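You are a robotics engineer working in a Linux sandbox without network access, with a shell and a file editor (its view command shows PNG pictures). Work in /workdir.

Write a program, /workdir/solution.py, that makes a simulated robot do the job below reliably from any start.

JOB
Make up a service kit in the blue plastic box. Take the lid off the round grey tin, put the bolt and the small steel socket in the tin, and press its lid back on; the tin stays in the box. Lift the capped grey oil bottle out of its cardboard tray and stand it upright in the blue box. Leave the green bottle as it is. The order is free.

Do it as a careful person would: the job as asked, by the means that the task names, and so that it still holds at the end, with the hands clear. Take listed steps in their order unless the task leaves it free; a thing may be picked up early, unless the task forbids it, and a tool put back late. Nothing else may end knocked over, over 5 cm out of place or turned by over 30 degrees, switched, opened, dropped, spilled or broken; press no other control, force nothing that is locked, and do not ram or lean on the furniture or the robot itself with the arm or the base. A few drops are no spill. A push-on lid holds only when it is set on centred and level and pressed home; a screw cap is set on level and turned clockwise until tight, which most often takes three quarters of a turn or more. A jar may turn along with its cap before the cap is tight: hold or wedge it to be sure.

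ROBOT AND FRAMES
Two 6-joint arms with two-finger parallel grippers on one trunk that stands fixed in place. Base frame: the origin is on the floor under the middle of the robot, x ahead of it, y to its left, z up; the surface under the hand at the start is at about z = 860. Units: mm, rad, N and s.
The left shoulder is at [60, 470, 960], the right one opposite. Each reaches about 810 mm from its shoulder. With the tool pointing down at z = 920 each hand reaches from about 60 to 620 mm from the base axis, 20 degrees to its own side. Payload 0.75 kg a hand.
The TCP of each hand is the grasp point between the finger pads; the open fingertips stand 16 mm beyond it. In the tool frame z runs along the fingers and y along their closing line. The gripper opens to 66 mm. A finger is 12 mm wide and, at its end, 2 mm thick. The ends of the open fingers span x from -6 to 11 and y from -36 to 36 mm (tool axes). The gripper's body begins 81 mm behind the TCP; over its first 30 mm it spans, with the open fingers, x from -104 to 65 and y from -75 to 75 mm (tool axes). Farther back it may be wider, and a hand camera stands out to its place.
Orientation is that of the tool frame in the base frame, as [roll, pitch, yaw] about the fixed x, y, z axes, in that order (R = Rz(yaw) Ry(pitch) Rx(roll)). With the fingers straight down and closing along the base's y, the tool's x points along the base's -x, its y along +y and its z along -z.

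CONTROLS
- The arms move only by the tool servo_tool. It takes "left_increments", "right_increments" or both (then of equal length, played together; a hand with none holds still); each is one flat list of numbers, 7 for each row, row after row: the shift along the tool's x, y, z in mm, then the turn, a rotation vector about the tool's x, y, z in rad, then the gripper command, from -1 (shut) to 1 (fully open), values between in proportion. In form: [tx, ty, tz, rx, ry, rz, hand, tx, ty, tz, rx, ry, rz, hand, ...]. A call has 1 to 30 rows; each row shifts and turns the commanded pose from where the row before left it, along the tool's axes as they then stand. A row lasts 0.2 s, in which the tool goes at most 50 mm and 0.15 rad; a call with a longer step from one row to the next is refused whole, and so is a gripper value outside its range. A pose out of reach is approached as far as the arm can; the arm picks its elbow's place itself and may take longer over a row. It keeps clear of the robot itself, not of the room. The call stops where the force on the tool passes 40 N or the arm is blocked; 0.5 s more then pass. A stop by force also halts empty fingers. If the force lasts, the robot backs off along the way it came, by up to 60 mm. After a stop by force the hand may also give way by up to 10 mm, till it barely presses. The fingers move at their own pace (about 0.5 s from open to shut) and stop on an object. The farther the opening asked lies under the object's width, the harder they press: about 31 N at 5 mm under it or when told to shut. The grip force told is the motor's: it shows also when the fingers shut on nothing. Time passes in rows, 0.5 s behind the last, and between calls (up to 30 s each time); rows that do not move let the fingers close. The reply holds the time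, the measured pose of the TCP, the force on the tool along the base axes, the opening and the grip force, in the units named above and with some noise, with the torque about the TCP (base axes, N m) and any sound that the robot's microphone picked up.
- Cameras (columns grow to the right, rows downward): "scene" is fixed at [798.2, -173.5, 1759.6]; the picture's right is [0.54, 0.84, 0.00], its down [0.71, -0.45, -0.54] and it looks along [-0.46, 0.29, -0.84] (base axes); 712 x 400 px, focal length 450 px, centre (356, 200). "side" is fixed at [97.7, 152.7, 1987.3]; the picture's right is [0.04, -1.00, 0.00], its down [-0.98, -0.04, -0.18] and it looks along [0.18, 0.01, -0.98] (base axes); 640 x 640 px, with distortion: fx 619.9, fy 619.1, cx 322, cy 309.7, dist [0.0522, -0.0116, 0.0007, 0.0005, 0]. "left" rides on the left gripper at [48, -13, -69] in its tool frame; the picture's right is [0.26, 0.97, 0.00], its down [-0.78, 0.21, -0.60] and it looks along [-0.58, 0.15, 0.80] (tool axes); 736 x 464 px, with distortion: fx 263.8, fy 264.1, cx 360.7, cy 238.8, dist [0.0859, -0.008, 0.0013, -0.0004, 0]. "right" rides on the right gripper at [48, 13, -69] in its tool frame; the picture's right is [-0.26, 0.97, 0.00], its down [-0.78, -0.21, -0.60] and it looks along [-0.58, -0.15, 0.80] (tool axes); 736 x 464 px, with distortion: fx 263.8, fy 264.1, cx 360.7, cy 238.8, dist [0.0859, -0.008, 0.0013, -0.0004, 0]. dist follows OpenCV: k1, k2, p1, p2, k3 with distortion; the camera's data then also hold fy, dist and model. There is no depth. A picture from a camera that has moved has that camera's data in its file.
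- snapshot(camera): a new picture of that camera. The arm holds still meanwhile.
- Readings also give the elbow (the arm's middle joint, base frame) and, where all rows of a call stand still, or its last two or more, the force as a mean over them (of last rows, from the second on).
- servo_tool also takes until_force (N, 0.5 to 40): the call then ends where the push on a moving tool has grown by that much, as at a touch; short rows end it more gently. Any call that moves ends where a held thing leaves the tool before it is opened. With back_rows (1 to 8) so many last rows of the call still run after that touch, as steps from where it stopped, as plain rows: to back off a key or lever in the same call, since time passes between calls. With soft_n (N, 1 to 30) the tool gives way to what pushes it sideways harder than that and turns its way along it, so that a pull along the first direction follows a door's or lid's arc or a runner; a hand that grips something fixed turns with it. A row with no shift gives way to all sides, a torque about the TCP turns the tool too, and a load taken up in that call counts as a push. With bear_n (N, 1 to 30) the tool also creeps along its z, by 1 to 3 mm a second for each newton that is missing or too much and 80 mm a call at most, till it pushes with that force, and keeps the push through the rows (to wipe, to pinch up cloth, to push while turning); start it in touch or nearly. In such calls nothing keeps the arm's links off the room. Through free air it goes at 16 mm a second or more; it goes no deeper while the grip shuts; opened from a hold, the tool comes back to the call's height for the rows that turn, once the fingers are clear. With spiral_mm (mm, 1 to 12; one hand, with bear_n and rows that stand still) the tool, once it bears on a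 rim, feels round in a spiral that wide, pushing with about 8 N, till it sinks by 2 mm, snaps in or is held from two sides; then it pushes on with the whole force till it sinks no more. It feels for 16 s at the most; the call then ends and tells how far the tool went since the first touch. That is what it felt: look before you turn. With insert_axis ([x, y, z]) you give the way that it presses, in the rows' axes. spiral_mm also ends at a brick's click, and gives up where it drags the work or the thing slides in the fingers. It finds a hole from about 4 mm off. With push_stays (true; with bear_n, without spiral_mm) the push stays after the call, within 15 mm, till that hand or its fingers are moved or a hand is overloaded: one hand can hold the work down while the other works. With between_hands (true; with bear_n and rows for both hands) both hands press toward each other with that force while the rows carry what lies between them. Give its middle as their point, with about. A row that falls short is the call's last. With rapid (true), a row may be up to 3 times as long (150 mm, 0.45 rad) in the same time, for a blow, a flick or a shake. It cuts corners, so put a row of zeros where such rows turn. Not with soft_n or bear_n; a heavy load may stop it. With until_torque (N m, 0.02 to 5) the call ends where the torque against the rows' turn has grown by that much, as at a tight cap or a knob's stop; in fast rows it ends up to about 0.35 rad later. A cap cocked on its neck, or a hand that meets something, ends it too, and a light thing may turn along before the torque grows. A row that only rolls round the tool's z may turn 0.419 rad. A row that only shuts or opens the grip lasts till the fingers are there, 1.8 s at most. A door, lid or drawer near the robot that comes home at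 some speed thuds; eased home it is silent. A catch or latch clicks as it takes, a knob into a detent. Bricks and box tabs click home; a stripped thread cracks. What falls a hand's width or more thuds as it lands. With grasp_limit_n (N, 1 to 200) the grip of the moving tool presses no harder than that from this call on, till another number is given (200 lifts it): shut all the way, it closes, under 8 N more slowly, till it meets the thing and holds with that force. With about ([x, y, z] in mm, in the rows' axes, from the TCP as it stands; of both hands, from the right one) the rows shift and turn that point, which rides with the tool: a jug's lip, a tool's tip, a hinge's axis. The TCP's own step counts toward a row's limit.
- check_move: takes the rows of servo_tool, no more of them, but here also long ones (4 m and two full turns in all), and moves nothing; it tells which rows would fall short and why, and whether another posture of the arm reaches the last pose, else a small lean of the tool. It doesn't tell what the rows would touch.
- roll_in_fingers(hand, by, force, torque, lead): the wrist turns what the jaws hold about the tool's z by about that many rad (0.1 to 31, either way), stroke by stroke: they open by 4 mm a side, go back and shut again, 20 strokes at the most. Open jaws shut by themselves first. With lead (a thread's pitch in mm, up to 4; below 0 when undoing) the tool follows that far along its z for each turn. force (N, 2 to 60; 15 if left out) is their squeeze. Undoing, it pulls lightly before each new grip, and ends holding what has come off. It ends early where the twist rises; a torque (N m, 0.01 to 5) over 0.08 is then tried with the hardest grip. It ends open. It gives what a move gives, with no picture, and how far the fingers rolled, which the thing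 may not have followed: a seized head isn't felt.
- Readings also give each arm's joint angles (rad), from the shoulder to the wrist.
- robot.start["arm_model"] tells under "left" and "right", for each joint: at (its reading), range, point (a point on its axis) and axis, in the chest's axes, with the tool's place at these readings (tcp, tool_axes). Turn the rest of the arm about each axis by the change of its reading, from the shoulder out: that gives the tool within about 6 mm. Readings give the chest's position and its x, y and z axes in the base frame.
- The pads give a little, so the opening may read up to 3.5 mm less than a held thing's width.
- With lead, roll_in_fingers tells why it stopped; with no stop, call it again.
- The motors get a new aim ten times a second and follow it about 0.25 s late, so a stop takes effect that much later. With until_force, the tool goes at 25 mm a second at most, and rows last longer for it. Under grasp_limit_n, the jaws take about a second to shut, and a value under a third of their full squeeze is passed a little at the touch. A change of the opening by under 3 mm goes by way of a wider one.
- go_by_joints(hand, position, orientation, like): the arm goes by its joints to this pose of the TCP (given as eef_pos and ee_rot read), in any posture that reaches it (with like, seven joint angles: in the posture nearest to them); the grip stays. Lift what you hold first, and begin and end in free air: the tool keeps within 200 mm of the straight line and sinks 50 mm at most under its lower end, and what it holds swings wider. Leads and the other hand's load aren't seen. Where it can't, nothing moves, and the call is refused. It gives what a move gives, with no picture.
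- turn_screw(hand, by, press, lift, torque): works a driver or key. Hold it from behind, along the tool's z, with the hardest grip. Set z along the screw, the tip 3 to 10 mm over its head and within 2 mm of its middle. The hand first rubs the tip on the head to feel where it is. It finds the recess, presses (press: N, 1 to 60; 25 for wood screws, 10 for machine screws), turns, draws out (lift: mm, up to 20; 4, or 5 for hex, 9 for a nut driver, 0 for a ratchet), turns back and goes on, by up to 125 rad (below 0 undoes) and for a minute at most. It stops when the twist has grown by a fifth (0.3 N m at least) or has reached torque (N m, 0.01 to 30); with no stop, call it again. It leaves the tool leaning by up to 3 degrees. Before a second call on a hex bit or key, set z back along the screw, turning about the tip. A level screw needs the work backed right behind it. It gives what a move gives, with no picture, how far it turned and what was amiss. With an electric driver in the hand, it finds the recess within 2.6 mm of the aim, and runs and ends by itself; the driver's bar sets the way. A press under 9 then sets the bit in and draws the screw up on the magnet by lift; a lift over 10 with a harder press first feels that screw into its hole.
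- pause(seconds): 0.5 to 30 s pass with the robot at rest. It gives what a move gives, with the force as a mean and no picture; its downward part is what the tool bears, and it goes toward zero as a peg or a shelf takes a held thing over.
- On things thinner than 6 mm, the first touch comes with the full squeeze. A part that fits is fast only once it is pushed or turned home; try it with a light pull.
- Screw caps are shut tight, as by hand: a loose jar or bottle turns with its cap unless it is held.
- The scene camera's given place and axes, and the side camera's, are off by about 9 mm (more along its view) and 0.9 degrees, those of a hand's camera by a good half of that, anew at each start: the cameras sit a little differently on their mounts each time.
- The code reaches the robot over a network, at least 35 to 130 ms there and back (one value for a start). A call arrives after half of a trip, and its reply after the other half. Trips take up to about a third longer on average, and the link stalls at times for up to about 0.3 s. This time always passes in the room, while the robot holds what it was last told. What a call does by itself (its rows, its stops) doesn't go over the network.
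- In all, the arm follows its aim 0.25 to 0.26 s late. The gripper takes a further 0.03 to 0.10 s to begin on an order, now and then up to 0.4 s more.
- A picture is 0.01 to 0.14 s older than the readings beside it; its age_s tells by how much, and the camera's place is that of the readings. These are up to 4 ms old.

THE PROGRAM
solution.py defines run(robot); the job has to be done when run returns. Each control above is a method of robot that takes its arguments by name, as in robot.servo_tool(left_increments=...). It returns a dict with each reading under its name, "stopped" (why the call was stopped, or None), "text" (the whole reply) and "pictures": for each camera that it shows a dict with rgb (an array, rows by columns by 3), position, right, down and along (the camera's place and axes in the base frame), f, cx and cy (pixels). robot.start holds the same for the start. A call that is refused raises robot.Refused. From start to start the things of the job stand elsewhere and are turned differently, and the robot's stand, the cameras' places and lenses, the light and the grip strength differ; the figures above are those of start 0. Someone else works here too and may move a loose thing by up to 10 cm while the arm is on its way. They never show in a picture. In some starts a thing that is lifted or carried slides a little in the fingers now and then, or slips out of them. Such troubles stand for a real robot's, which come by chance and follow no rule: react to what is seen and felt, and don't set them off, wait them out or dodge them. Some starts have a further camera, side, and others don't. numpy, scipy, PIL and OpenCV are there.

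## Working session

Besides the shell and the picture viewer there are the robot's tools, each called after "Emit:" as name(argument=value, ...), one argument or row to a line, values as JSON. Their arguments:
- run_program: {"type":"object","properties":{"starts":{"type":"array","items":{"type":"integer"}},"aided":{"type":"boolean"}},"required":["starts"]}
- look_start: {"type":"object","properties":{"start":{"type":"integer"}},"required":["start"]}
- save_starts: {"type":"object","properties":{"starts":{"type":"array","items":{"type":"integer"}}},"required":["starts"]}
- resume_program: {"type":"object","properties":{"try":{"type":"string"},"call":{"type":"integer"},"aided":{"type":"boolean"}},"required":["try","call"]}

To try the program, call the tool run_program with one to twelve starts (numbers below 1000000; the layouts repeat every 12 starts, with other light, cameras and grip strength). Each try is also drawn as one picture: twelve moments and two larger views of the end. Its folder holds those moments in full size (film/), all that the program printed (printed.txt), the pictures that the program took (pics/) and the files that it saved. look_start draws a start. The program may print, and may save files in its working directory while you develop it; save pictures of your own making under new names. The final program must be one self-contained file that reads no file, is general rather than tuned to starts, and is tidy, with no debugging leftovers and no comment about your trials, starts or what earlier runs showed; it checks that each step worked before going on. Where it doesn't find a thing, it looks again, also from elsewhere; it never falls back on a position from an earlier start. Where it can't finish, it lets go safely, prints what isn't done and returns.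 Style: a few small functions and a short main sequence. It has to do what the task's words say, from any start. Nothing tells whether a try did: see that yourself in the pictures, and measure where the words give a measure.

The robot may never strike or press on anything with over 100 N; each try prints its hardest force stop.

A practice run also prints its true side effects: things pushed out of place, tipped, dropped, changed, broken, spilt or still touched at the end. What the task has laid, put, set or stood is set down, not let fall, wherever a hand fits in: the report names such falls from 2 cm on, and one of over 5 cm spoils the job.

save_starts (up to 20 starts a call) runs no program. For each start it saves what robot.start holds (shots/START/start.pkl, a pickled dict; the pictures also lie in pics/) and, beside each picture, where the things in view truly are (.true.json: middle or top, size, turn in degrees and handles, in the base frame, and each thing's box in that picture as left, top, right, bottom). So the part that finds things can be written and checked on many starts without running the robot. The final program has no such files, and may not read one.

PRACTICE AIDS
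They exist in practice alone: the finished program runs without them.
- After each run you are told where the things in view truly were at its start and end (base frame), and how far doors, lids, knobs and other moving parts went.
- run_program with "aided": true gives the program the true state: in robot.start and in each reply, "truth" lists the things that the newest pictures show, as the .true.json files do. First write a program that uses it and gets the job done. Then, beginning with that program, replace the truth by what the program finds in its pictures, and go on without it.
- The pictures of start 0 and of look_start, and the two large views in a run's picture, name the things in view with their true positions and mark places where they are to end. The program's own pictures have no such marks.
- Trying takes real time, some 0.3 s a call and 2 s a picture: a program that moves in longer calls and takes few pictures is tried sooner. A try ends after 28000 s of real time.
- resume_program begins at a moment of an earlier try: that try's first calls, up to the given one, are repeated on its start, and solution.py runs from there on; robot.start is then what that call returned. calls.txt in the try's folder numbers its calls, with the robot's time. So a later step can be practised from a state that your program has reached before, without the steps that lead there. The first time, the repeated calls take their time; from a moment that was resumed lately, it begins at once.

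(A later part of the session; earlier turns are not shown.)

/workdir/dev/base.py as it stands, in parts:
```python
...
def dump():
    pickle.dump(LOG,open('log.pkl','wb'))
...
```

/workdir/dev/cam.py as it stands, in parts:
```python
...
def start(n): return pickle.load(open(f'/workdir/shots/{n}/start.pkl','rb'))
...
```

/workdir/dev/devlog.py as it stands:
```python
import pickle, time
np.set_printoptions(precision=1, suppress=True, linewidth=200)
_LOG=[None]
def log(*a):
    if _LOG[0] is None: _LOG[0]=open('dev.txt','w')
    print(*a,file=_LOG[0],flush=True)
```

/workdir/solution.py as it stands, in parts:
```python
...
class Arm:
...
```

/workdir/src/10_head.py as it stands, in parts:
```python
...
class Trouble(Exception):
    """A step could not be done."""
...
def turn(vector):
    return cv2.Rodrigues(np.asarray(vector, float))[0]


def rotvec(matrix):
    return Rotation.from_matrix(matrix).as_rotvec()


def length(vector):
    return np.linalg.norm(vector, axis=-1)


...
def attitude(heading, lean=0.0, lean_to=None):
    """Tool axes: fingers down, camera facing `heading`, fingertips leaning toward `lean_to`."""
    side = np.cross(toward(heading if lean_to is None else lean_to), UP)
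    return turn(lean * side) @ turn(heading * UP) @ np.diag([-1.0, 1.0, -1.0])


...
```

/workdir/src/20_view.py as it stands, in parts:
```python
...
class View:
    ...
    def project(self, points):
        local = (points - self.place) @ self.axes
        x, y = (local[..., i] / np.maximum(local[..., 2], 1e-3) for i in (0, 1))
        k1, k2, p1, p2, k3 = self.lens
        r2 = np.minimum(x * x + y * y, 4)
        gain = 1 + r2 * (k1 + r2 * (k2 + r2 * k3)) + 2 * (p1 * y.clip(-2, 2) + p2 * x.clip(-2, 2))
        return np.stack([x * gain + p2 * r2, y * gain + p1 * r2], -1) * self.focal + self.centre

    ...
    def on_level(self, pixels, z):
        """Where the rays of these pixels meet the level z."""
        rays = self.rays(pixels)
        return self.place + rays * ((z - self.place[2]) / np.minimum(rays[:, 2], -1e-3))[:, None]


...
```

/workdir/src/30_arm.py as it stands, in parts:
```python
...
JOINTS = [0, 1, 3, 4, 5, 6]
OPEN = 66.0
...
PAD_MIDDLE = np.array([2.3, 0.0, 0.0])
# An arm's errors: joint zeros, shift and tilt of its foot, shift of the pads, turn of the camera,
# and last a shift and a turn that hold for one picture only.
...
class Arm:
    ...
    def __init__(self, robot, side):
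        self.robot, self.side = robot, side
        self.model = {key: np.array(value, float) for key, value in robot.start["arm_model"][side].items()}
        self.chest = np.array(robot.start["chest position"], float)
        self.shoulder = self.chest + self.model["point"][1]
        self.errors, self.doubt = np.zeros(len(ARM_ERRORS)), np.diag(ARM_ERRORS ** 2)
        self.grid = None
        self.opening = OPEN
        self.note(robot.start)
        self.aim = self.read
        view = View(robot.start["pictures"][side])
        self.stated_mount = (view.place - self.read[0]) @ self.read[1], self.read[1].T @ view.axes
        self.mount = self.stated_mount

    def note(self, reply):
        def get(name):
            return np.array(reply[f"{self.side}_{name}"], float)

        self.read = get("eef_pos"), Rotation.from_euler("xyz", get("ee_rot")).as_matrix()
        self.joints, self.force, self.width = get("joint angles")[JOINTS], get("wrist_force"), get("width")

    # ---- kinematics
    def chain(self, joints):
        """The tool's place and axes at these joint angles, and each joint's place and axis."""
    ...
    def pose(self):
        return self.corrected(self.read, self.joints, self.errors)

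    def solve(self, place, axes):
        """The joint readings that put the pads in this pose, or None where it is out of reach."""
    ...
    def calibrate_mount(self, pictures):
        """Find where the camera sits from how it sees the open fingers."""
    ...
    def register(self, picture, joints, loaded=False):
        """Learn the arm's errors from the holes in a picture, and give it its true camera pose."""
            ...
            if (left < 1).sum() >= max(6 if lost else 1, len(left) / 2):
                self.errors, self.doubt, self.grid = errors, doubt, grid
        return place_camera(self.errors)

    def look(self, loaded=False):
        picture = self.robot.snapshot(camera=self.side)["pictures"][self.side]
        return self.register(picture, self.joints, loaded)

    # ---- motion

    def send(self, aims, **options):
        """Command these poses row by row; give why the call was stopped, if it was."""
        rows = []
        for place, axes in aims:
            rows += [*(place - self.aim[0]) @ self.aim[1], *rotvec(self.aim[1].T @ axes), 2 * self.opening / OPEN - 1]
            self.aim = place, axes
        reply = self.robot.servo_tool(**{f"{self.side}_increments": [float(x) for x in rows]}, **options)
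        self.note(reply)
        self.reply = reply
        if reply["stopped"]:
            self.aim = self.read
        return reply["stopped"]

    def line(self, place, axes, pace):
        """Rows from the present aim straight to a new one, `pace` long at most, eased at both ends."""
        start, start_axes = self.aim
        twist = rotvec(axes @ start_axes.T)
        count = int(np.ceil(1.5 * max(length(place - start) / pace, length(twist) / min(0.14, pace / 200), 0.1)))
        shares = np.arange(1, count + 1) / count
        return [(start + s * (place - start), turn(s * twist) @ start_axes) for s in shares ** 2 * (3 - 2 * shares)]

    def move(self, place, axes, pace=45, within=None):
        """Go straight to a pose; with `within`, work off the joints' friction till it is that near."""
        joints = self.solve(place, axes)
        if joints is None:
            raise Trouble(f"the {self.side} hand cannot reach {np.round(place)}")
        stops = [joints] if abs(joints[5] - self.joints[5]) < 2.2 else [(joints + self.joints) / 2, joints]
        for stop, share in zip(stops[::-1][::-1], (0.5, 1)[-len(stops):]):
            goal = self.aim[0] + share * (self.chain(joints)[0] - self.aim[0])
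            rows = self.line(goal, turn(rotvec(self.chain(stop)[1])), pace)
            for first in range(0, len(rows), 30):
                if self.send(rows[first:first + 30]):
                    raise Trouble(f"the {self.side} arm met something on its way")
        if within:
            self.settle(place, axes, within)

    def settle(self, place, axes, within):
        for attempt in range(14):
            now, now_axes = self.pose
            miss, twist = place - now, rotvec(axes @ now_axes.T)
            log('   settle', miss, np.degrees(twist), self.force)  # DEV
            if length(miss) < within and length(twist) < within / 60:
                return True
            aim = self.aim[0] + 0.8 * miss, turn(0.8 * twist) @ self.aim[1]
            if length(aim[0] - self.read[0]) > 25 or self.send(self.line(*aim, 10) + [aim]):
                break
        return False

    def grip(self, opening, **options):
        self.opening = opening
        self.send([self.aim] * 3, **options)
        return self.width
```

```bash
cd /workdir/dev; cat > ecommon.py <<'E'
def truth(o,name,size=None):
    T=o['truth']; T=T['things'] if isinstance(T,dict) else T
    for t in T:
        if t['name']==name and (size is None or abs(t['size'][0]-size)<8): return t
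def tr(robot,tag=''):
    o=robot.snapshot(camera='scene')
    log('TRUTH',tag,[(t['name'],t['centre'],t['tilt'],t['yaw']) for t in (truth(o,'bolt tin'),truth(o,'lid',91),truth(o,'bolt'),truth(o,'socket'),truth(o,'slideway oil bottle')) if t])
    return o
def boot(robot):
    A=Arm(robot,'right'); B=Arm(robot,'left')
    for a in (A,B):
        a.grid=A.grid
        p=robot.start['pictures'][a.side]; a.calibrate_mount([p]); a.register(p,a.joints)
    return A,B
def knob(v,near):
    r,g,b=v.rgb.astype(np.float32).transpose(2,0,1); m=((r-b)/(r+b+1)>0.17)&(r>90)
    lab,n=ndimage.label(m); u=v.project(near); best=min(range(1,n+1),key=lambda i: length(np.array(ndimage.center_of_mass(lab==i))[::-1]-u)+1000*((lab==i).sum()<60))
    y,x=np.nonzero(lab==best); return v.on_level(np.c_[x,y],near[2]).mean(0)
E
cat > e4.py <<'E'
def run(robot):
    A,B=boot(robot)
    B.move(np.array([220,300,1180.]),attitude(-0.3))
    for p,h in (((260,-300,1120),0.0),((330,-60,1100),1.5),((380,-200,1080),0.7)):
        A.move(np.array(p,float),attitude(h)); v=A.look(); log(v.holes,np.degrees(A.errors[:6]),A.errors[6:9],A.errors[12:15])
    k=np.array(truth(robot.start,'lid',91)['handles'][0]); k=knob(v,k); log('knob',k)
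    R=attitude(0.7)
    A.move(k+50*UP,R,within=1); v=A.look(); k=knob(v,k); log('knob',k,v.holes)
    A.grip(40)
    A.move(k+8*UP,R,pace=15,within=0.6); A.look()
    log('grip',A.grip(0),A.reply['text']); A.look(); tr(robot,'gripped')
    for i in range(8):
        A.send(A.line(A.aim[0]+4*UP,A.aim[1],2)); log('pull',A.pose[0],A.force,A.width,A.reply['stopped'],[l for l in A.reply['text'].split('\n') if 'sound' in l or 'hear' in l])
        if i%2: tr(robot)
    A.look(); robot.snapshot(camera='side')
    A.move(k+70*UP,R,pace=10,within=1); A.look(); tr(robot)
    A.move(k+28*UP,R,pace=10,within=0.6); A.look(); tr(robot)
    for i in range(9):
        A.send(A.line(A.aim[0]-4*UP,A.aim[1],2)); log('push',A.pose[0],A.force,A.width,A.reply['stopped'],A.reply.keys()-robot.start.keys())
        if i%2: tr(robot)
    A.send([A.aim]*10,bear_n=25); log(A.reply['text']); tr(robot)
    A.aim=A.read
    A.grip(50); A.move(k+70*UP,R,pace=10,within=1); A.look(); tr(robot)
E
cat > mk.sh <<'E'
#!/bin/bash
cd /workdir; cat src/*.py dev/devlog.py dev/ecommon.py dev/$1 > solution.py; python3 -m py_compile solution.py
E
chmod +x mk.sh; ./mk.sh e4.py
```

```text
(no output)
```

Emit:
run_program(
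  starts=[0],
  aided=true,
)

```text
start 0: the program ran to its end; ended at 68 s after 70 calls; force stops 0; side effects: none; picture: runs/005_start0/film.png
truly, at the start (base frame, mm): bolt tin middle [450.0, -130.0, 899.0], turned -90.0 degrees; bolt middle [275.0, -54.0, 869.0], turned -31.0 degrees; socket middle [259.0, 136.0, 874.0], turned -120.0 degrees; slideway oil bottle middle [443.0, 230.0, 974.0], turned -92.0 degrees; box top [450.0, -70.0, 864.0], turned -90.0 degrees; coolant bottle middle [464.0, 490.0, 974.0], turned -131.0 degrees; lid middle [443.0, 230.0, 1078.0], turned -92.0 degrees; lid middle [450.0, -130.0, 942.0], turned -90.0 degrees; parts box middle [450.0, -70.0, 897.0], turned -90.0 degrees; spare cardboard tray middle [430.0, 340.0, 886.0], turned 0.0 degrees; inspection card middle [595.0, -190.0, 860.0], turned -86.0 degrees; lid middle [464.0, 490.0, 1078.0], turned -131.0 degrees
truly, at the end (base frame, mm): bolt tin middle [452.0, -134.0, 899.0], turned -90.0 degrees; bolt middle [275.0, -54.0, 869.0], turned -31.0 degrees; socket middle [259.0, 136.0, 874.0], turned -120.0 degrees; slideway oil bottle middle [443.0, 230.0, 974.0], turned -92.0 degrees; box top [450.0, -70.0, 864.0], turned -90.0 degrees; coolant bottle middle [464.0, 490.0, 974.0], turned -131.0 degrees; lid middle [452.0, -134.0, 942.0], turned -90.0 degrees; parts box middle [450.0, -70.0, 897.0], turned -90.0 degrees; inspection card middle [595.0, -190.0, 860.0], turned -86.0 degrees; sanding block middle [640.0, -50.0, 875.0], turned -5.0 degrees; lid middle [443.0, 230.0, 1078.0], turned -92.0 degrees; rubber stamp middle [740.0, -160.0, 899.0], turned -90.0 degrees; lid middle [464.0, 490.0, 1078.0], turned -131.0 degrees; ink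 pad middle [750.0, -280.0, 868.0], turned -90.0 degrees; bench scale tare button middle [734.0, 75.0, 879.0], slid to -0.0 (shut 0.0, open 2.0); spare cardboard tray middle [430.0, 340.0, 886.0], turned 0.0 degrees
truly, parts that move: bench scale tare button slides from 0 (shut) to 2 (open) mm: -0 at the start, -0 to -0 on the way, -0 at the end
```

```bash
cd /workdir; R=$(ls -d runs/* | tail -1); echo $R; grep -v '^left_\|^chest\|joint angles\|elbow' $R/dev.txt | sed -e "s/, ('bolt', .*//" | cut -c1-200
```

```text
runs/005_start0
(np.int64(16), 16) [ 0.7  0.2 -0.8 -2.5  1.2  3. ] [-3.3  0.8 -3.6] [-0.   0.   0.1]
(np.int64(8), 8) [ 0.7  0.1 -0.7 -2.4  1.1  3.1] [-2.9 -0.3 -3.2] [-0.1  1.   0.1]
(np.int64(12), 12) [ 0.7  0.1 -0.5 -2.4  0.9  3. ] [-3.5 -0.8 -1.7] [-0.1  1.2  0.1]
knob [ 446.2 -133.2  959. ]
   settle [-0.6  4.  -2.1] [-0.4 -0.  -0.2] [-20.8 -17.7 -10. ]
   settle [ 0.5 -0.5 -1. ] [-0.  -0.1  0.3] [-16.1 -14.2  -7. ]
   settle [ 0.4 -0.6 -0.6] [-0.  -0.1  0.3] [-13.7 -11.5  -4.2]
knob [ 445.9 -133.2  959. ] (np.int64(6), 6)
   settle [ 0.1 -1.2  4.2] [ 0.4 -0.7 -0.2] [14.2 12.5  8.8]
   settle [ 0.2 -1.   4.3] [-0.  -0.2 -0. ] [16.5 15.   6.4]
   settle [ 0.2 -1.   4.1] [-0.  -0.2 -0. ] [ 6.2  5.8 -1.5]
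   settle [-0.3  1.4  3.8] [ 0.4 -0.3  0.1] [ 5.7  4.4 -3.3]
   settle [0.2 1.5 3.2] [ 0.5 -0.5  0.1] [ 9.3  8.6 -2.3]
   settle [0.  1.3 1.2] [ 0.1 -0.1  0.1] [11.3  8.1  0.1]
   settle [0.  1.1 0.7] [ 0.1 -0.1  0.1] [-1.8 -2.2 -7.3]
   settle [-0.3 -1.  -2.9] [-0.2  0.2  0.1] [-5.7 -6.2 -8.9]
   settle [-0.6 -1.3 -3.2] [-0.3  0.3  0.1] [18.9 15.9  4.5]
   settle [-0.7 -1.2 -1.9] [-0.3  0.3  0.1] [16.5 12.9  2.4]
   settle [1.  0.3 2.1] [ 0.1 -0.1 -0.2] [ 9.   9.7 -0.7]
   settle [1.4 0.4 0.2] [-0.  -0.2 -0.1] [-7.5 -5.4 -8.9]
   settle [ 0.2 -0.2 -2.6] [-0.1  0.  -0.1] [-10.2  -7.4  -7.7]
   settle [-0.1 -0.1 -2.9] [-0.3  0.1  0. ] [-0.3  0.6 -0.8]
grip 19.6 time_s: 34.9
right_eef_pos: [452.5, -129.6, 971.2]
right_ee_rot: [3.102, 0.018, -2.402]
right_wrist_force: [-5.9, -5.2, -0.9]
right_mean force: [-2.93, -2.46, 0.78]
right_ft_torque: [0.28, -0.27, -0.01]
right_width: 19.6
right_grasp_force: 30.9
right joints allow a turn about the tool's z of: [2.967, -2.967]
heard: pop
TRUTH gripped [('bolt tin', [451.0, -132.0, 899.0], 0, -90.0), ('lid', [451.0, -132.0, 942.0], 0, -90.0)
pull [ 446.  -134.4  971.6] [-12.4 -10.3  -6.2] 19.6 None ['heard: pop']
pull [ 446.5 -133.8  978. ] [-14.5 -12.2  -9. ] 19.6 None []
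TRUTH  [('bolt tin', [450.0, -132.0, 899.0], 0, -90.0), ('lid', [451.0, -132.0, 950.0], 0, -90.0)
pull [ 446.2 -134.2  979.4] [-7.2 -6.6 -6.2] 19.6 None []
pull [ 446.4 -134.3  984. ] [-13.7 -11.5  -9.5] 19.6 None []
TRUTH  [('bolt tin', [450.0, -132.0, 899.0], 0, -90.0), ('lid', [450.0, -132.0, 956.0], 0, -90.0)
pull [ 446.2 -134.3  988.6] [-14.8 -11.3  -8.9] 19.6 None []
pull [ 446.  -134.6  992.7] [-13.6 -10.9  -8.8] 19.6 None []
TRUTH  [('bolt tin', [450.0, -132.0, 899.0], 0, -90.0), ('lid', [450.0, -133.0, 965.0], 0, -90.0)
pull [ 446.1 -134.6  997.5] [-15.9 -13.2  -9.8] 19.6 None []
pull [ 446.  -134.3 1002.6] [-17.3 -13.6 -10.4] 19.6 None []
TRUTH  [('bolt tin', [450.0, -132.0, 899.0], 0, -90.0), ('lid', [450.0, -133.0, 975.0], 0, -90.0)
   settle [-0.   0.8 -0.5] [-0.  -0.   0.2] [-18.9 -15.9 -10.6]
TRUTH  [('bolt tin', [450.0, -132.0, 899.0], 0, -90.0), ('lid', [450.0, -132.0, 1002.0], 1, -90.0)
   settle [-0.7 -0.4 14.7] [ 0.9 -1.2  0. ] [21.7 17.4  5.3]
TRUTH  [('bolt tin', [450.0, -132.0, 899.0], 0, -90.0), ('lid', [450.0, -131.0, 944.0], 2, -90.0)
push [ 446.5 -132.6  971.3] [21.8 18.9  7.3] 19.6 None {"right joints allow a turn about the tool's z of"}
push [ 446.5 -132.8  970. ] [17.3 14.5  6.1] 19.6 None {'heard', "right joints allow a turn about the tool's z of"}
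TRUTH  [('bolt tin', [450.0, -131.0, 899.0], 0, -90.0), ('lid', [450.0, -131.0, 942.0], 1, -90.0)
push [ 446.7 -132.5  969.8] [19.6 16.1 10.9] 19.6 None {"right joints allow a turn about the tool's z of"}
push [ 446.5 -132.7  969.8] [19.1 15.2 12.5] 19.6 None {"right joints allow a turn about the tool's z of"}
TRUTH  [('bolt tin', [450.0, -131.0, 899.0], 0, -90.0), ('lid', [451.0, -131.0, 942.0], 0, -90.0)
push [ 446.4 -132.7  969.8] [16.6 15.  13.4] 19.6 None {"right joints allow a turn about the tool's z of"}
push [ 446.7 -132.4  969.8] [14.9 11.8 15.9] 19.6 None {"right joints allow a turn about the tool's z of"}
TRUTH  [('bolt tin', [451.0, -131.0, 899.0], 0, -90.0), ('lid', [451.0, -131.0, 942.0], 0, -90.0)
push [ 447.2 -132.   969.8] [13.8 12.7 18.6] 19.6 None {"right joints allow a turn about the tool's z of"}
push [ 447.4 -131.9  969.7] [13.2 11.4 20.2] 19.6 None {"right joints allow a turn about the tool's z of"}
TRUTH  [('bolt tin', [452.0, -130.0, 899.0], 0, -90.0), ('lid', [452.0, -130.0, 942.0], 0, -90.0)
push [ 447.5 -131.7  969.7] [12.3  8.1 22. ] 19.6 None {"right joints allow a turn about the tool's z of"}
time_s: 63.6
right_eef_pos: [455.1, -126.3, 970.3]
right_ee_rot: [3.098, 0.079, -2.403]
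right_wrist_force: [8.3, 6.5, 32.4]
right_mean force: [11.23, 8.35, 30.63]
right_ft_torque: [-0.52, 0.36, 0.02]
right_width: 19.6
right_grasp_force: 31.2
right joints allow a turn about the tool's z of: [2.967, -2.967]
TRUTH  [('bolt tin', [453.0, -128.0, 899.0], 0, -90.0), ('lid', [453.0, -128.0, 942.0], 0, -90.0)
   settle [ 2.5 -1.6 32.7] [ 2.  -2.9 -0.2] [-23.2 -19.5 -10.2]
TRUTH  [('bolt tin', [452.0, -134.0, 899.0], 0, -90.0), ('lid', [452.0, -134.0, 942.0], 0, -90.0)
```

```bash
cd /workdir/dev; cat > e5.py <<'E'
def run(robot):
    A=Arm(robot,'right'); R=attitude(0.7)
    def st(tag):
        p,Rr,piv,h=A.chain(A.joints); J=np.c_[np.cross(h,p-piv),h].T
        e=np.r_[A.read[0]-A.aim[0],rotvec(A.read[1]@A.aim[1].T)]
        w=np.r_[A.force*1e-3,np.array(A.reply['right_ft_torque'])]
        log(f'{tag:8s} t{A.reply["time_s"]:6.1f} z{A.aim[0][2]:7.1f} err',e[:3],'dq',(1000*np.linalg.solve(J,e)).round(0),'tau',(-J.T@w))
    def go(d,pace,tag,z=0):
        A.send(A.line(A.aim[0]+d,A.aim[1],pace)); st(tag)
        for i in range(z): A.send([A.aim]); st('  zero')
    A.send(A.line(np.array([450,-130,1040.]),R,45)); st('go')
    for i in range(2): A.send([A.aim]); st('  zero')
    for pace in (10,10,40,3):
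        go(-40*UP,pace,f'down{pace}',2); go(40*UP,pace,f'up{pace}',2)
    for i in range(8): go(-4*UP,2,'d4')
    for i in range(8): go(4*UP,2,'u4')
    A.send([A.aim]*25); st('still25')
    rows=[(A.aim[0]+UP*14*(1-i/28)*np.sin(i*np.pi/3),A.aim[1]) for i in range(29)]
    A.send(rows); st('dither'); A.send([A.aim]); st('  zero')
    go(-40*UP,10,'down',1)
    rows=[(A.aim[0]+UP*14*(1-i/28)*np.sin(i*np.pi/3),A.aim[1]) for i in range(29)]
    A.send(rows); st('dither'); A.send([A.aim]); st('  zero')
E
./mk.sh e5.py
```

```text
(no output)
```

Emit:
run_program(
  starts=[0],
)

```text
start 0: the program ran to its end; ended at 77 s after 50 calls; force stops 0; side effects: none; picture: runs/006_start0/film.png
truly, at the start (base frame, mm): bolt tin middle [450.0, -130.0, 899.0], turned -90.0 degrees; bolt middle [275.0, -54.0, 869.0], turned -31.0 degrees; socket middle [259.0, 136.0, 874.0], turned -120.0 degrees; slideway oil bottle middle [443.0, 230.0, 974.0], turned -92.0 degrees; box top [450.0, -70.0, 864.0], turned -90.0 degrees; coolant bottle middle [464.0, 490.0, 974.0], turned -131.0 degrees; lid middle [443.0, 230.0, 1078.0], turned -92.0 degrees; lid middle [450.0, -130.0, 942.0], turned -90.0 degrees; parts box middle [450.0, -70.0, 897.0], turned -90.0 degrees; spare cardboard tray middle [430.0, 340.0, 886.0], turned 0.0 degrees; inspection card middle [595.0, -190.0, 860.0], turned -86.0 degrees; lid middle [464.0, 490.0, 1078.0], turned -131.0 degrees
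truly, at the end (base frame, mm): bolt tin middle [450.0, -130.0, 899.0], turned -90.0 degrees; bolt middle [275.0, -54.0, 869.0], turned -31.0 degrees; socket middle [259.0, 136.0, 874.0], turned -120.0 degrees; slideway oil bottle middle [443.0, 230.0, 974.0], turned -92.0 degrees; box top [450.0, -70.0, 864.0], turned -90.0 degrees; coolant bottle middle [464.0, 490.0, 974.0], turned -131.0 degrees; lid middle [450.0, -130.0, 942.0], turned -90.0 degrees; parts box middle [450.0, -70.0, 897.0], turned -90.0 degrees; inspection card middle [595.0, -190.0, 860.0], turned -86.0 degrees; lid middle [443.0, 230.0, 1078.0], turned -92.0 degrees; sanding block middle [640.0, -50.0, 875.0], turned -5.0 degrees; rubber stamp middle [740.0, -160.0, 899.0], turned -90.0 degrees; ink pad middle [750.0, -280.0, 868.0], turned -90.0 degrees; bench scale tare button middle [734.0, 75.0, 879.0], slid to -0.0 (shut 0.0, open 2.0); aluminium block middle [450.0, -500.0, 870.0], turned -90.0 degrees; spare cardboard tray middle [430.0, 340.0, 886.0], turned 0.0 degrees
truly, parts that move: bench scale tare button slides from 0 (shut) to 2 (open) mm: -0 at the start, -0 to -0 on the way, -0 at the end
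```

```bash
cd /workdir; R=$(ls -d runs/* | tail -1); cat $R/dev.txt | sed 's/  */ /g'
```

```text
go t 2.2 z 1040.0 err [-0.4 1.1 2.2] dq [ -1. 1. -10. 9. 4. 7.] tau [-0.3 -3.7 -7. -0. -5.6 -0. ]
 zero t 3.0 z 1040.0 err [-0.1 1.1 2.3] dq [ -2. 3. -13. 9. 6. 6.] tau [-0. -3.3 -6.1 0.1 -4.8 -0.1]
 zero t 3.8 z 1040.0 err [0. 1.1 2.4] dq [ -2. 2. -12. 9. 5. 6.] tau [-0.4 -2.7 -5.5 -0.1 -4.5 -0. ]
down10 t 5.6 z 1000.0 err [ 1.4 1.7 -14.4] dq [ -3. 36. -15. 9. 8. 3.] tau [-0.3 2.6 7.4 -0. 5.8 0. ]
 zero t 6.4 z 1000.0 err [ 1.1 1.4 -14.5] dq [ -3. 34. -11. 9. 6. 3.] tau [-0. 1.9 7. 0.1 5.8 -0. ]
 zero t 7.2 z 1000.0 err [ 1.1 1.3 -14.4] dq [ -3. 34. -11. 9. 6. 3.] tau [-0.1 1.7 6.7 0. 5.6 -0. ]
up10 t 9.0 z 1040.0 err [-0.6 -0.6 1.4] dq [-3. -8. 9. 9. -4. 2.] tau [-0.1 -3.8 -7.3 0.1 -5.9 -0.1]
 zero t 9.8 z 1040.0 err [-0.3 -0.4 1.7] dq [-3. -6. 5. 9. -3. 4.] tau [-0.5 -3.4 -6.9 -0.1 -5.7 -0.1]
 zero t 10.6 z 1040.0 err [-0.2 -0.4 1.8] dq [-4. -5. 3. 9. -2. 4.] tau [-0.1 -3.8 -6.6 0.1 -5.1 -0. ]
down10 t 12.4 z 1000.0 err [ 1.4 1.1 -15.3] dq [ -4. 35. -10. 10. 5. 2.] tau [-0.3 1.9 7. -0.1 5.8 -0. ]
 zero t 13.2 z 1000.0 err [ 1.3 1. -15.1] dq [ -4. 35. -10. 10. 5. 2.] tau [ 0. 2. 7. 0. 5.7 -0. ]
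 zero t 14.0 z 1000.0 err [ 1.3 1. -15.1] dq [-4. 35. -9. 10. 5. 2.] tau [-0.1 1.8 6.6 0. 5.4 -0. ]
up10 t 15.8 z 1040.0 err [-0.8 -0.9 2.2] dq [ -4. -10. 10. 9. -4. 4.] tau [ 0.2 -3.9 -7.2 0.2 -5.6 -0.1]
 zero t 16.6 z 1040.0 err [-0.8 -0.8 2.3] dq [ -3. -11. 11. 9. -5. 4.] tau [ 0.1 -3.7 -6.9 0.1 -5.4 -0. ]
 zero t 17.3 z 1040.0 err [-0.7 -0.8 2.4] dq [ -4. -10. 9. 9. -5. 4.] tau [-0.3 -3.1 -6.4 -0.1 -5.2 -0. ]
down40 t 18.3 z 1000.0 err [ 1.4 1.4 -12.1] dq [ -3. 33. -17. 9. 10. 3.] tau [0.2 2.2 6.7 0.1 5.4 0. ]
 zero t 19.1 z 1000.0 err [ 1.3 1.4 -12.6] dq [ -3. 32. -14. 9. 8. 3.] tau [0.2 2.4 6.9 0.1 5.4 0. ]
 zero t 19.9 z 1000.0 err [ 1.3 1.4 -12.6] dq [ -3. 32. -14. 9. 7. 3.] tau [ 0. 1.7 6.3 0. 5.2 -0. ]
up40 t 20.9 z 1040.0 err [-1.2 -1. -0.9] dq [-3. -9. 20. 9. -8. 4.] tau [-0.2 -3.7 -6.3 0. -4.7 -0. ]
 zero t 21.7 z 1040.0 err [-1.3 -1.1 0.5] dq [ -3. -11. 17. 9. -7. 2.] tau [-0.1 -4.1 -6.7 0.1 -4.9 -0. ]
 zero t 22.5 z 1040.0 err [-1.2 -1.1 0.7] dq [ -3. -10. 15. 9. -5. 2.] tau [ 0.1 -3.7 -6.3 0.1 -4.7 -0. ]
down3 t 27.1 z 1000.0 err [ 1.2 1.1 -14.2] dq [ -3. 35. -13. 7. 8. 3.] tau [-0.2 2.5 7.5 -0.2 6. -0. ]
 zero t 27.9 z 1000.0 err [ 1.1 1. -14.2] dq [ -3. 34. -12. 7. 7. 3.] tau [-0. 1.9 6.8 -0.1 5.6 0. ]
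 zero t 28.6 z 1000.0 err [ 1.1 1. -14.1] dq [ -3. 34. -12. 7. 8. 3.] tau [-0.1 1.8 6.6 -0.2 5.5 -0. ]
up3 t 33.2 z 1040.0 err [-0.4 -0.4 1.3] dq [-3. -7. 8. 8. -5. 2.] tau [-0.3 -4. -7.4 -0.1 -5.8 0. ]
 zero t 34.0 z 1040.0 err [-0.3 -0.3 1.2] dq [-3. -6. 7. 8. -5. 2.] tau [ 0. -3.5 -6.8 -0. -5.5 -0. ]
 zero t 34.8 z 1040.0 err [-0.2 -0.3 1.3] dq [-3. -6. 6. 8. -4. 2.] tau [ 0.2 -3.1 -6.3 0. -5.2 0. ]
d4 t 36.0 z 1036.0 err [0.5 0.2 2.8] dq [ -3. 3. -14. 8. 7. 2.] tau [ 0.2 3.2 3.5 0. 1.8 -0. ]
d4 t 37.2 z 1032.0 err [ 0.8 0.4 -1.4] dq [ -3. 11. -15. 7. 10. 4.] tau [-0.3 3.1 4.5 -0.2 2.9 -0. ]
d4 t 38.5 z 1028.0 err [ 0.9 0.7 -3.9] dq [ -3. 14. -12. 7. 8. 4.] tau [0.3 3.4 5.3 0. 3.6 0. ]
d4 t 39.7 z 1024.0 err [ 1.5 1. -4.9] dq [ -3. 20. -18. 7. 10. 4.] tau [-0.1 2.9 5.4 -0.1 3.9 0. ]
d4 t 40.9 z 1020.0 err [ 1.6 1.2 -6.5] dq [ -3. 27. -25. 8. 16. 4.] tau [0.4 2.6 5.8 0.1 4.5 0. ]
d4 t 42.0 z 1016.0 err [ 1.6 1.5 -9.3] dq [ -3. 29. -19. 8. 11. 4.] tau [ 0.3 3.5 6.6 0. 4.8 -0. ]
d4 t 43.2 z 1012.0 err [ 1.7 1.3 -11.3] dq [ -3. 31. -16. 7. 9. 3.] tau [-0.1 2.6 6.8 -0.1 5.4 -0. ]
d4 t 44.5 z 1008.0 err [ 1.6 1.2 -12.2] dq [ -3. 32. -15. 7. 9. 3.] tau [-0.4 2.2 6.9 -0.2 5.7 0. ]
u4 t 45.6 z 1012.0 err [ 0.9 0.7 -15.8] dq [-3. 31. -1. 7. 1. 3.] tau [ 0.2 -3.7 -2.5 0.1 -0.1 -0. ]
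u4 t 46.8 z 1016.0 err [ 0.7 0.5 -13. ] dq [-3. 27. -3. 7. 4. 4.] tau [ 0. -4.2 -4.1 -0. -1.6 0. ]
u4 t 48.0 z 1020.0 err [ 0.4 0.3 -12.1] dq [-3. 20. 5. 7. -2. 4.] tau [ 0.3 -4.5 -4.5 0.1 -1.9 0. ]
u4 t 49.2 z 1024.0 err [ 0.3 0.1 -10.4] dq [-3. 16. 7. 7. -2. 4.] tau [ 0.2 -3.7 -4.5 0. -2.4 0. ]
u4 t 50.4 z 1028.0 err [ 0.7 0.5 -5. ] dq [-3. 13. -5. 8. 3. 2.] tau [ 0.2 -3.7 -5.3 0.1 -3.4 -0. ]
u4 t 51.6 z 1032.0 err [ 0.3 0. -2.7] dq [-3. 6. -2. 7. 3. 2.] tau [-0.2 -4.1 -6.2 -0.1 -4.2 -0. ]
u4 t 52.8 z 1036.0 err [-0.3 -0.3 -3.1] dq [-3. -1. 12. 7. -6. 2.] tau [-0. -3.6 -6.1 -0. -4.4 0. ]
u4 t 54.0 z 1040.0 err [-0.6 -0.7 1.6] dq [-3. -8. 8. 8. -4. 2.] tau [-0.3 -3.7 -7.2 -0.1 -5.8 0. ]
still25 t 59.6 z 1040.0 err [-0.4 -0.3 2. ] dq [-3. -7. 5. 8. -4. 2.] tau [ 0.2 -2.2 -4.4 0.1 -3.5 0. ]
dither t 66.0 z 1040.0 err [ 0.8 0.8 -4. ] dq [ -2. 16. -15. 6. 10. 3.] tau [-0.2 -2.9 -4.2 -0.1 -3. 0. ]
 zero t 66.8 z 1040.0 err [ 0.8 0.8 -3.8] dq [ -2. 16. -16. 6. 11. 3.] tau [ 0.2 -2.3 -3.5 0.1 -2.5 -0. ]
down t 68.7 z 1000.0 err [ 1.3 1.4 -13.7] dq [ -2. 35. -16. 5. 9. 4.] tau [-0.2 2.2 7. -0.1 5.7 0. ]
 zero t 69.5 z 1000.0 err [ 1.1 1.1 -14.3] dq [ -2. 33. -10. 5. 6. 4.] tau [ 0.1 2.6 7.4 -0. 5.7 -0.1]
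dither t 75.9 z 1000.0 err [ 0.9 0.9 -13.2] dq [ -2. 31. -10. 5. 7. 4.] tau [0.2 0.4 3.7 0. 3.4 0. ]
 zero t 76.7 z 1000.0 err [ 0.9 0.9 -13. ] dq [ -2. 31. -10. 5. 7. 4.] tau [ 0.6 0. 3.3 0.2 3.3 -0. ]
```

```bash
cd /workdir/dev; cat > e6.py <<'E'
def run(robot):
    A=Arm(robot,'right'); B=Arm(robot,'left')
    B.move(np.array([220,300,1180.]),attitude(-0.3)); D=[]
    for arm,p,h in ((A,(450,-130,1030),0.7),(A,(270,-120,1000),0.7),(A,(260,-330,1100),0.7),(B,(270,60,1000),-0.9)):
        arm.move(np.array(p,float),attitude(h)); q0=arm.solve(np.array(p,float),attitude(h)); out=[]
        def go(q,n=2):
            pl,ax=arm.chain(q)[:2]; arm.send(arm.line(pl,turn(rotvec(ax)),20)); 
            p_,R_,piv,hh=arm.chain(arm.joints); J=np.c_[np.cross(hh,p_-piv),hh].T
            qq=arm.joints+np.linalg.solve(J,np.r_[arm.read[0]-p_,rotvec(arm.read[1]@R_.T)]); out.append(np.r_[q-q0,qq-q0]*1000)
        sg=np.array([1,1,-1,1,1,1])
        go(q0+.04*sg)
        for k in list(range(36,-41,-5))+list(range(-34,42,5)): go(q0+k*.001*sg)
        D.append(np.array(out))
    pickle.dump(D,open('log.pkl','wb'))
E
./mk.sh e6.py
```

```text
(no output)
```

Emit:
run_program(
  starts=[0,3],
  aided=true,
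)

```text
start 0: the program ran to its end; ended at 119 s after 137 calls; force stops 0; side effects: none; picture: runs/007_start0/film.png
truly, at the start (base frame, mm): bolt tin middle [450.0, -130.0, 899.0], turned -90.0 degrees; bolt middle [275.0, -54.0, 869.0], turned -31.0 degrees; socket middle [259.0, 136.0, 874.0], turned -120.0 degrees; slideway oil bottle middle [443.0, 230.0, 974.0], turned -92.0 degrees; box top [450.0, -70.0, 864.0], turned -90.0 degrees; coolant bottle middle [464.0, 490.0, 974.0], turned -131.0 degrees; lid middle [443.0, 230.0, 1078.0], turned -92.0 degrees; lid middle [450.0, -130.0, 942.0], turned -90.0 degrees; parts box middle [450.0, -70.0, 897.0], turned -90.0 degrees; spare cardboard tray middle [430.0, 340.0, 886.0], turned 0.0 degrees; inspection card middle [595.0, -190.0, 860.0], turned -86.0 degrees; lid middle [464.0, 490.0, 1078.0], turned -131.0 degrees
truly, at the end (base frame, mm): bolt tin middle [450.0, -130.0, 899.0], turned -90.0 degrees; bolt middle [275.0, -54.0, 869.0], turned -31.0 degrees; socket middle [259.0, 136.0, 874.0], turned -120.0 degrees; slideway oil bottle middle [443.0, 230.0, 974.0], turned -92.0 degrees; box top [450.0, -70.0, 864.0], turned -90.0 degrees; coolant bottle middle [464.0, 490.0, 974.0], turned -131.0 degrees; parts box middle [450.0, -70.0, 897.0], turned -90.0 degrees; lid middle [450.0, -130.0, 942.0], turned -90.0 degrees; lid middle [443.0, 230.0, 1078.0], turned -92.0 degrees; tarnished aluminium block middle [330.0, -500.0, 870.0], turned -90.0 degrees; aluminium block middle [450.0, -500.0, 870.0], turned -90.0 degrees; spare cardboard tray middle [430.0, 340.0, 886.0], turned 0.0 degrees; sanding block middle [640.0, -50.0, 875.0], turned -5.0 degrees; inspection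 card middle [595.0, -190.0, 860.0], turned -86.0 degrees
truly, parts that move: bench scale tare button slides from 0 (shut) to 2 (open) mm: -0 at the start, -0 to -0 on the way, -0 at the end

start 3: the program ran to its end; ended at 119 s after 137 calls; force stops 0; side effects: none; picture: runs/007_start3/film.png
truly, at the start (base frame, mm): bolt tin middle [450.0, -180.0, 899.0], turned -90.0 degrees; bolt middle [254.0, 43.0, 869.0], turned 81.0 degrees; socket middle [249.0, 155.0, 874.0], turned 84.0 degrees; slideway oil bottle middle [434.0, 207.0, 974.0], turned 41.0 degrees; box top [450.0, -120.0, 864.0], turned -90.0 degrees; coolant bottle middle [465.0, 408.0, 974.0], turned -51.0 degrees; lid middle [434.0, 207.0, 1078.0], turned 41.0 degrees; lid middle [450.0, -180.0, 942.0], turned -90.0 degrees; parts box middle [450.0, -120.0, 897.0], turned -90.0 degrees; spare cardboard tray middle [430.0, 290.0, 886.0], turned 0.0 degrees; lid middle [465.0, 408.0, 1078.0], turned -51.0 degrees; inspection card middle [595.0, -240.0, 860.0], turned -86.0 degrees; aluminium block middle [597.0, 285.0, 908.0], turned -90.0 degrees; aluminium block middle [597.0, 284.0, 889.0], turned -90.0 degrees
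truly, at the end (base frame, mm): bolt tin middle [450.0, -180.0, 899.0], turned -90.0 degrees; bolt middle [254.0, 43.0, 869.0], turned 81.0 degrees; socket middle [249.0, 155.0, 874.0], turned 84.0 degrees; slideway oil bottle middle [434.0, 207.0, 974.0], turned 41.0 degrees; box top [450.0, -120.0, 864.0], turned -90.0 degrees; coolant bottle middle [465.0, 408.0, 974.0], turned -51.0 degrees; lid middle [434.0, 207.0, 1078.0], turned 41.0 degrees; parts box middle [450.0, -120.0, 897.0], turned -90.0 degrees; lid middle [450.0, -180.0, 942.0], turned -90.0 degrees; spare cardboard tray middle [430.0, 290.0, 886.0], turned 0.0 degrees; tarnished aluminium block middle [330.0, -550.0, 870.0], turned -90.0 degrees; aluminium block middle [450.0, -550.0, 870.0], turned -90.0 degrees; inspection card middle [595.0, -240.0, 860.0], turned -86.0 degrees; lid middle [465.0, 408.0, 1078.0], turned -51.0 degrees; aluminium block middle [597.0, 285.0, 908.0], turned -90.0 degrees; aluminium block middle [597.0, 284.0, 889.0], turned -90.0 degrees
truly, parts that move: bench scale tare button slides from 0 (shut) to 2 (open) mm: -0 at the start, -0 to -0 on the way, -0 at the end
```

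```bash
cd /workdir; python3 -c "
import pickle,numpy as np,glob,cv2
im=np.full((4*220,6*260,3),255,np.uint8)
for f,col in zip(sorted(glob.glob('runs/007*/log.pkl')),((0,0,255),(255,0,0))):
  for r,D in enumerate(pickle.load(open(f,'rb'))):
    for j in range(6):
        x=D[:,j]; e=D[:,j]-D[:,6+j]; ox,oy=j*260+130,r*220+110
        for k in range(-40,41,10): cv2.line(im,(ox-120,int(oy-k*2.5)),(ox+120,int(oy-k*2.5)),(0,0,0) if k==0 else (220,220,220))
        P=np.c_[ox+x*2.8,oy-e*2.5].astype(np.int32); cv2.polylines(im,[P],False,col); [cv2.circle(im,tuple(p),2,col,-1) for p in P.tolist()]
cv2.imwrite('v/m.png',im)"
```

```text
(no output)
```

View /workdir/v/m.png

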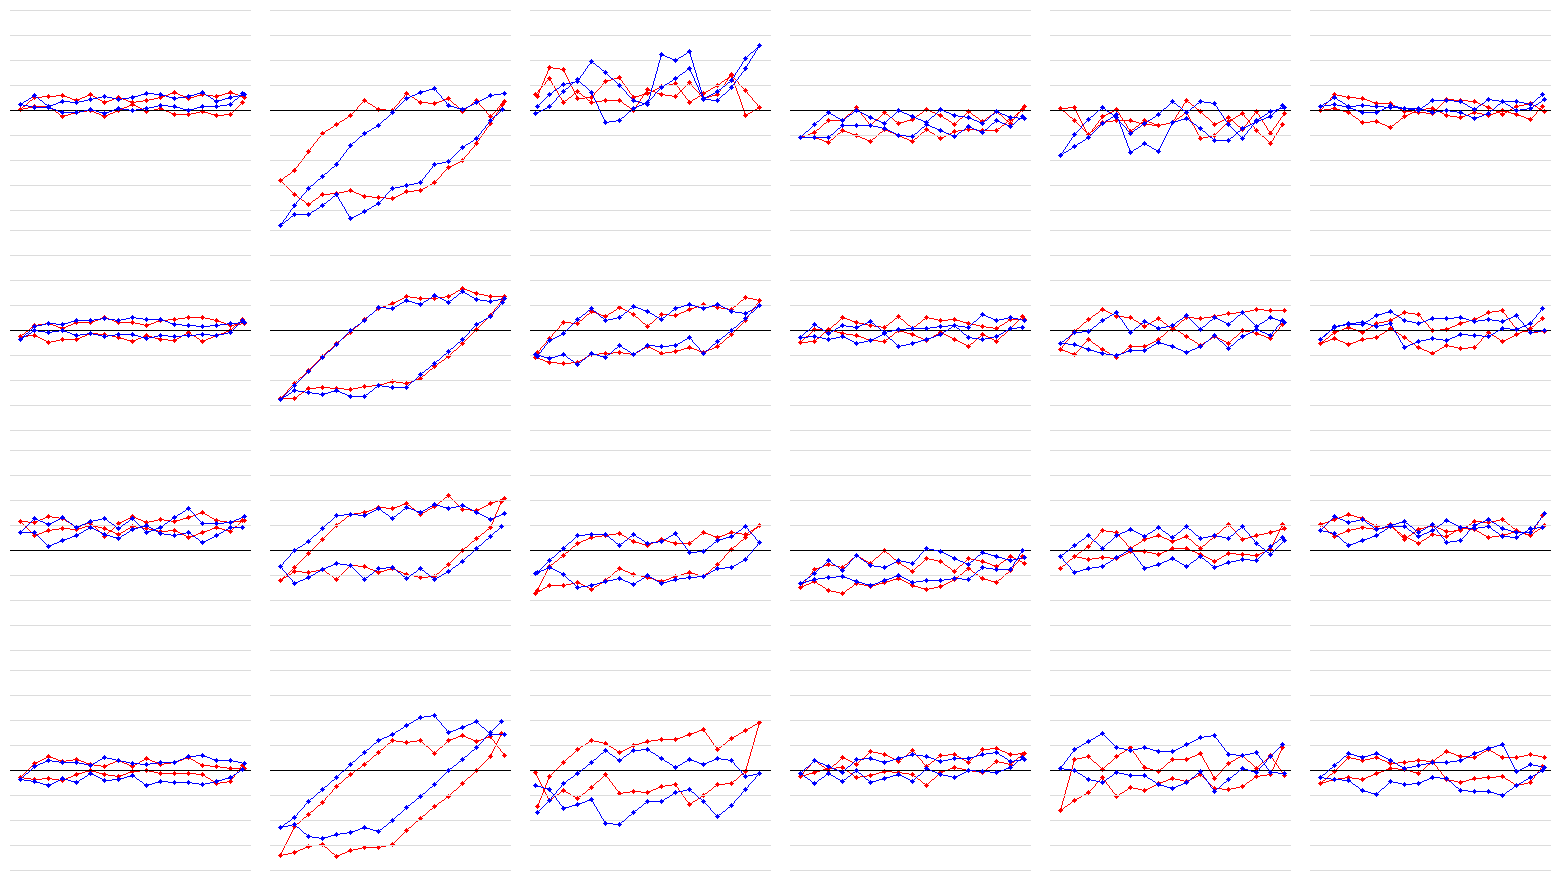

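```bash
cd /workdir/src; grep heard ../runs/005_start0/calls.txt ../runs/005_start0/dev.txt | cut -c1-150; python3 - <<'E'
s=open('30_arm.py').read()
i=s.index('    # ---- motion')
s=s[:i]+'''    # ---- motion

    def send(self, aims):
        """Command these poses row by row; give why the arm was stopped, if it was."""
        for first in range(0, len(aims), 30):
            rows = []
            for place, axes in aims[first:first + 30]:
                rows += [*(place - self.aim[0]) @ self.aim[1], *rotvec(self.aim[1].T @ axes),
                         2 * self.opening / OPEN - 1]
                self.aim = place, axes
            reply = self.robot.servo_tool(**{f"{self.side}_increments": [float(x) for x in rows]})
            self.note(reply)
            self.reply = reply  # DEV
            if reply.get("heard") or reply["stopped"]: log('   heard', reply.get("heard"), reply["stopped"], reply["time_s"])  # DEV
            if reply["stopped"]:
                self.aim, self.ordered = self.read, self.joints
                self.play, self.sag = np.zeros(6), np.zeros(6)
                return reply["stopped"]
        return None

    def drive(self, joints, pace, free=True):
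        """Steer for these joint readings along a straight line, at `pace` mm a row at most.

        The order leads each joint by its sag and by the play that its friction has to take up.
        In `free` air, what the joints still lack is put down to sag.
        """
        play = np.clip(self.play + 20 * (joints - self.joints), -PLAY, PLAY)
        self.ordered = joints + self.sag + play
        (start, start_axes), (place, axes) = self.aim, self.chain(self.ordered)[:2]
        twist = rotvec(axes @ start_axes.T)
        count = int(1 + 1.5 * max(length(place - start) / pace, length(twist) / min(0.14, pace / 200)))
        shares = np.arange(1, count + 1) / count
        stopped = self.send([(start + s * (place - start), turn(s * twist) @ start_axes)
                             for s in shares ** 2 * (3 - 2 * shares)])
        if not stopped:
            lag = self.ordered - self.joints
            self.play = np.clip(lag - self.sag, -PLAY, PLAY)
            self.sag = np.clip(lag - self.play, -0.08, 0.08) if free else self.sag
        return stopped

    def move(self, place, axes, pace=45, within=None):
        """Go straight to a pose; with `within`, work off friction and sag till it is that near."""
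        joints = self.solve(place, axes)
        if joints is None:
            raise Trouble(f"the {self.side} hand cannot reach {np.round(place)}")
        stops = [joints] if abs(joints[5] - self.joints[5]) < 2.2 else [(joints + self.joints) / 2, joints]
        if any(self.drive(stop, pace) for stop in stops):
            raise Trouble(f"the {self.side} arm met something on its way")
        for _ in range(10 if within else 0):
            now, now_axes = self.pose
            miss = np.r_[place - now, 70 * rotvec(axes @ now_axes.T)]
            log('      settle', miss[:3], np.degrees(miss[3:] / 70), 1000 * self.sag)  # DEV
            if length(miss[:3]) < within and length(miss[3:]) < within or length(miss[:3]) > 30:
                break
            _, _, pivots, hinges = self.chain(self.joints)
            jacobian = np.c_[np.cross(hinges, now - pivots), 70 * hinges].T
            step = np.linalg.solve(jacobian.T @ jacobian + np.diag((3000 * PLAY) ** 2), jacobian.T @ miss)
            step[length(jacobian.T) * np.abs(step) < 0.3 * within] = 0
            self.drive(self.joints + step, 10)

    def grip(self, opening):
        self.opening = opening
        self.send([self.aim] * 3)
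        return self.width

'''
s=s.replace('''        self.aim = self.read
        view''','''        self.aim, self.ordered = self.read, self.joints
        self.play, self.sag = np.zeros(6), np.zeros(6)
        view''')
s=s.replace('''# An arm's errors''','''PLAY = np.array([0.002, 0.015, 0.006, 0.0025, 0.004, 0.0025])  # how far friction holds each joint back
# An arm's errors''')
s=s.replace('''        self.joints, self.force, self.width = get("joint angles")[JOINTS], get("wrist_force"), get("width")
''','''        self.force, self.width = get("wrist_force"), float(get("width"))
        self.joints = get("joint angles")[JOINTS]
''')
open('30_arm.py','w').write(s)
E
cd ../dev; cat > e7.py <<'E'
def run(robot):
    A,B=boot(robot); rng=np.random.default_rng(0)
    B.move(np.array([220,300,1180.]),attitude(-0.3))
    for p,h in (((450,-130,1030),0.7),((270,-120,1000),0.2),((400,-200,1030),1.7)):
        p=np.array(p,float)
        for d in ((0,0,0),(0,0,-30),(2,1,0),(0,0,25),(-2,2,-10),(0,0,-20)):
            p=p+d; log('move',p); A.move(p,attitude(h),pace=20 if d[2] else 45,within=0.7)
E
./mk.sh e7.py
```

```text
../runs/005_start0/dev.txt:heard: pop
../runs/005_start0/dev.txt:pull [ 446.  -134.4  971.6] [-12.4 -10.3  -6.2] 19.6 None ['heard: pop']
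../runs/005_start0/dev.txt:push [ 446.5 -132.8  970. ] [17.3 14.5  6.1] 19.6 None {'heard', "right joints allow a turn about the tool's z of"}
```

Emit:
run_program(
  starts=[0],
  aided=true,
)

```text
start 0: the program ran to its end; ended at 118 s after 123 calls; force stops 0; side effects: none; picture: runs/008_start0/film.png
truly, at the start (base frame, mm): bolt tin middle [450.0, -130.0, 899.0], turned -90.0 degrees; bolt middle [275.0, -54.0, 869.0], turned -31.0 degrees; socket middle [259.0, 136.0, 874.0], turned -120.0 degrees; slideway oil bottle middle [443.0, 230.0, 974.0], turned -92.0 degrees; box top [450.0, -70.0, 864.0], turned -90.0 degrees; coolant bottle middle [464.0, 490.0, 974.0], turned -131.0 degrees; lid middle [443.0, 230.0, 1078.0], turned -92.0 degrees; lid middle [450.0, -130.0, 942.0], turned -90.0 degrees; parts box middle [450.0, -70.0, 897.0], turned -90.0 degrees; spare cardboard tray middle [430.0, 340.0, 886.0], turned 0.0 degrees; inspection card middle [595.0, -190.0, 860.0], turned -86.0 degrees; lid middle [464.0, 490.0, 1078.0], turned -131.0 degrees
truly, at the end (base frame, mm): bolt tin middle [450.0, -130.0, 899.0], turned -90.0 degrees; bolt middle [275.0, -54.0, 869.0], turned -31.0 degrees; socket middle [259.0, 136.0, 874.0], turned -120.0 degrees; slideway oil bottle middle [443.0, 230.0, 974.0], turned -92.0 degrees; box top [450.0, -70.0, 864.0], turned -90.0 degrees; coolant bottle middle [464.0, 490.0, 974.0], turned -131.0 degrees; lid middle [450.0, -130.0, 942.0], turned -90.0 degrees; parts box middle [450.0, -70.0, 897.0], turned -90.0 degrees; inspection card middle [595.0, -190.0, 860.0], turned -86.0 degrees; lid middle [443.0, 230.0, 1078.0], turned -92.0 degrees; sanding block middle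 [640.0, -50.0, 875.0], turned -5.0 degrees; lid middle [464.0, 490.0, 1078.0], turned -131.0 degrees; aluminium block middle [450.0, -500.0, 870.0], turned -90.0 degrees; tarnished aluminium block middle [330.0, -500.0, 870.0], turned -90.0 degrees; rubber stamp middle [740.0, -160.0, 899.0], turned -90.0 degrees; ink pad middle [750.0, -280.0, 868.0], turned -90.0 degrees
truly, parts that move: bench scale tare button slides from 0 (shut) to 2 (open) mm: -0 at the start, -0 to -0 on the way, -0 at the end
```

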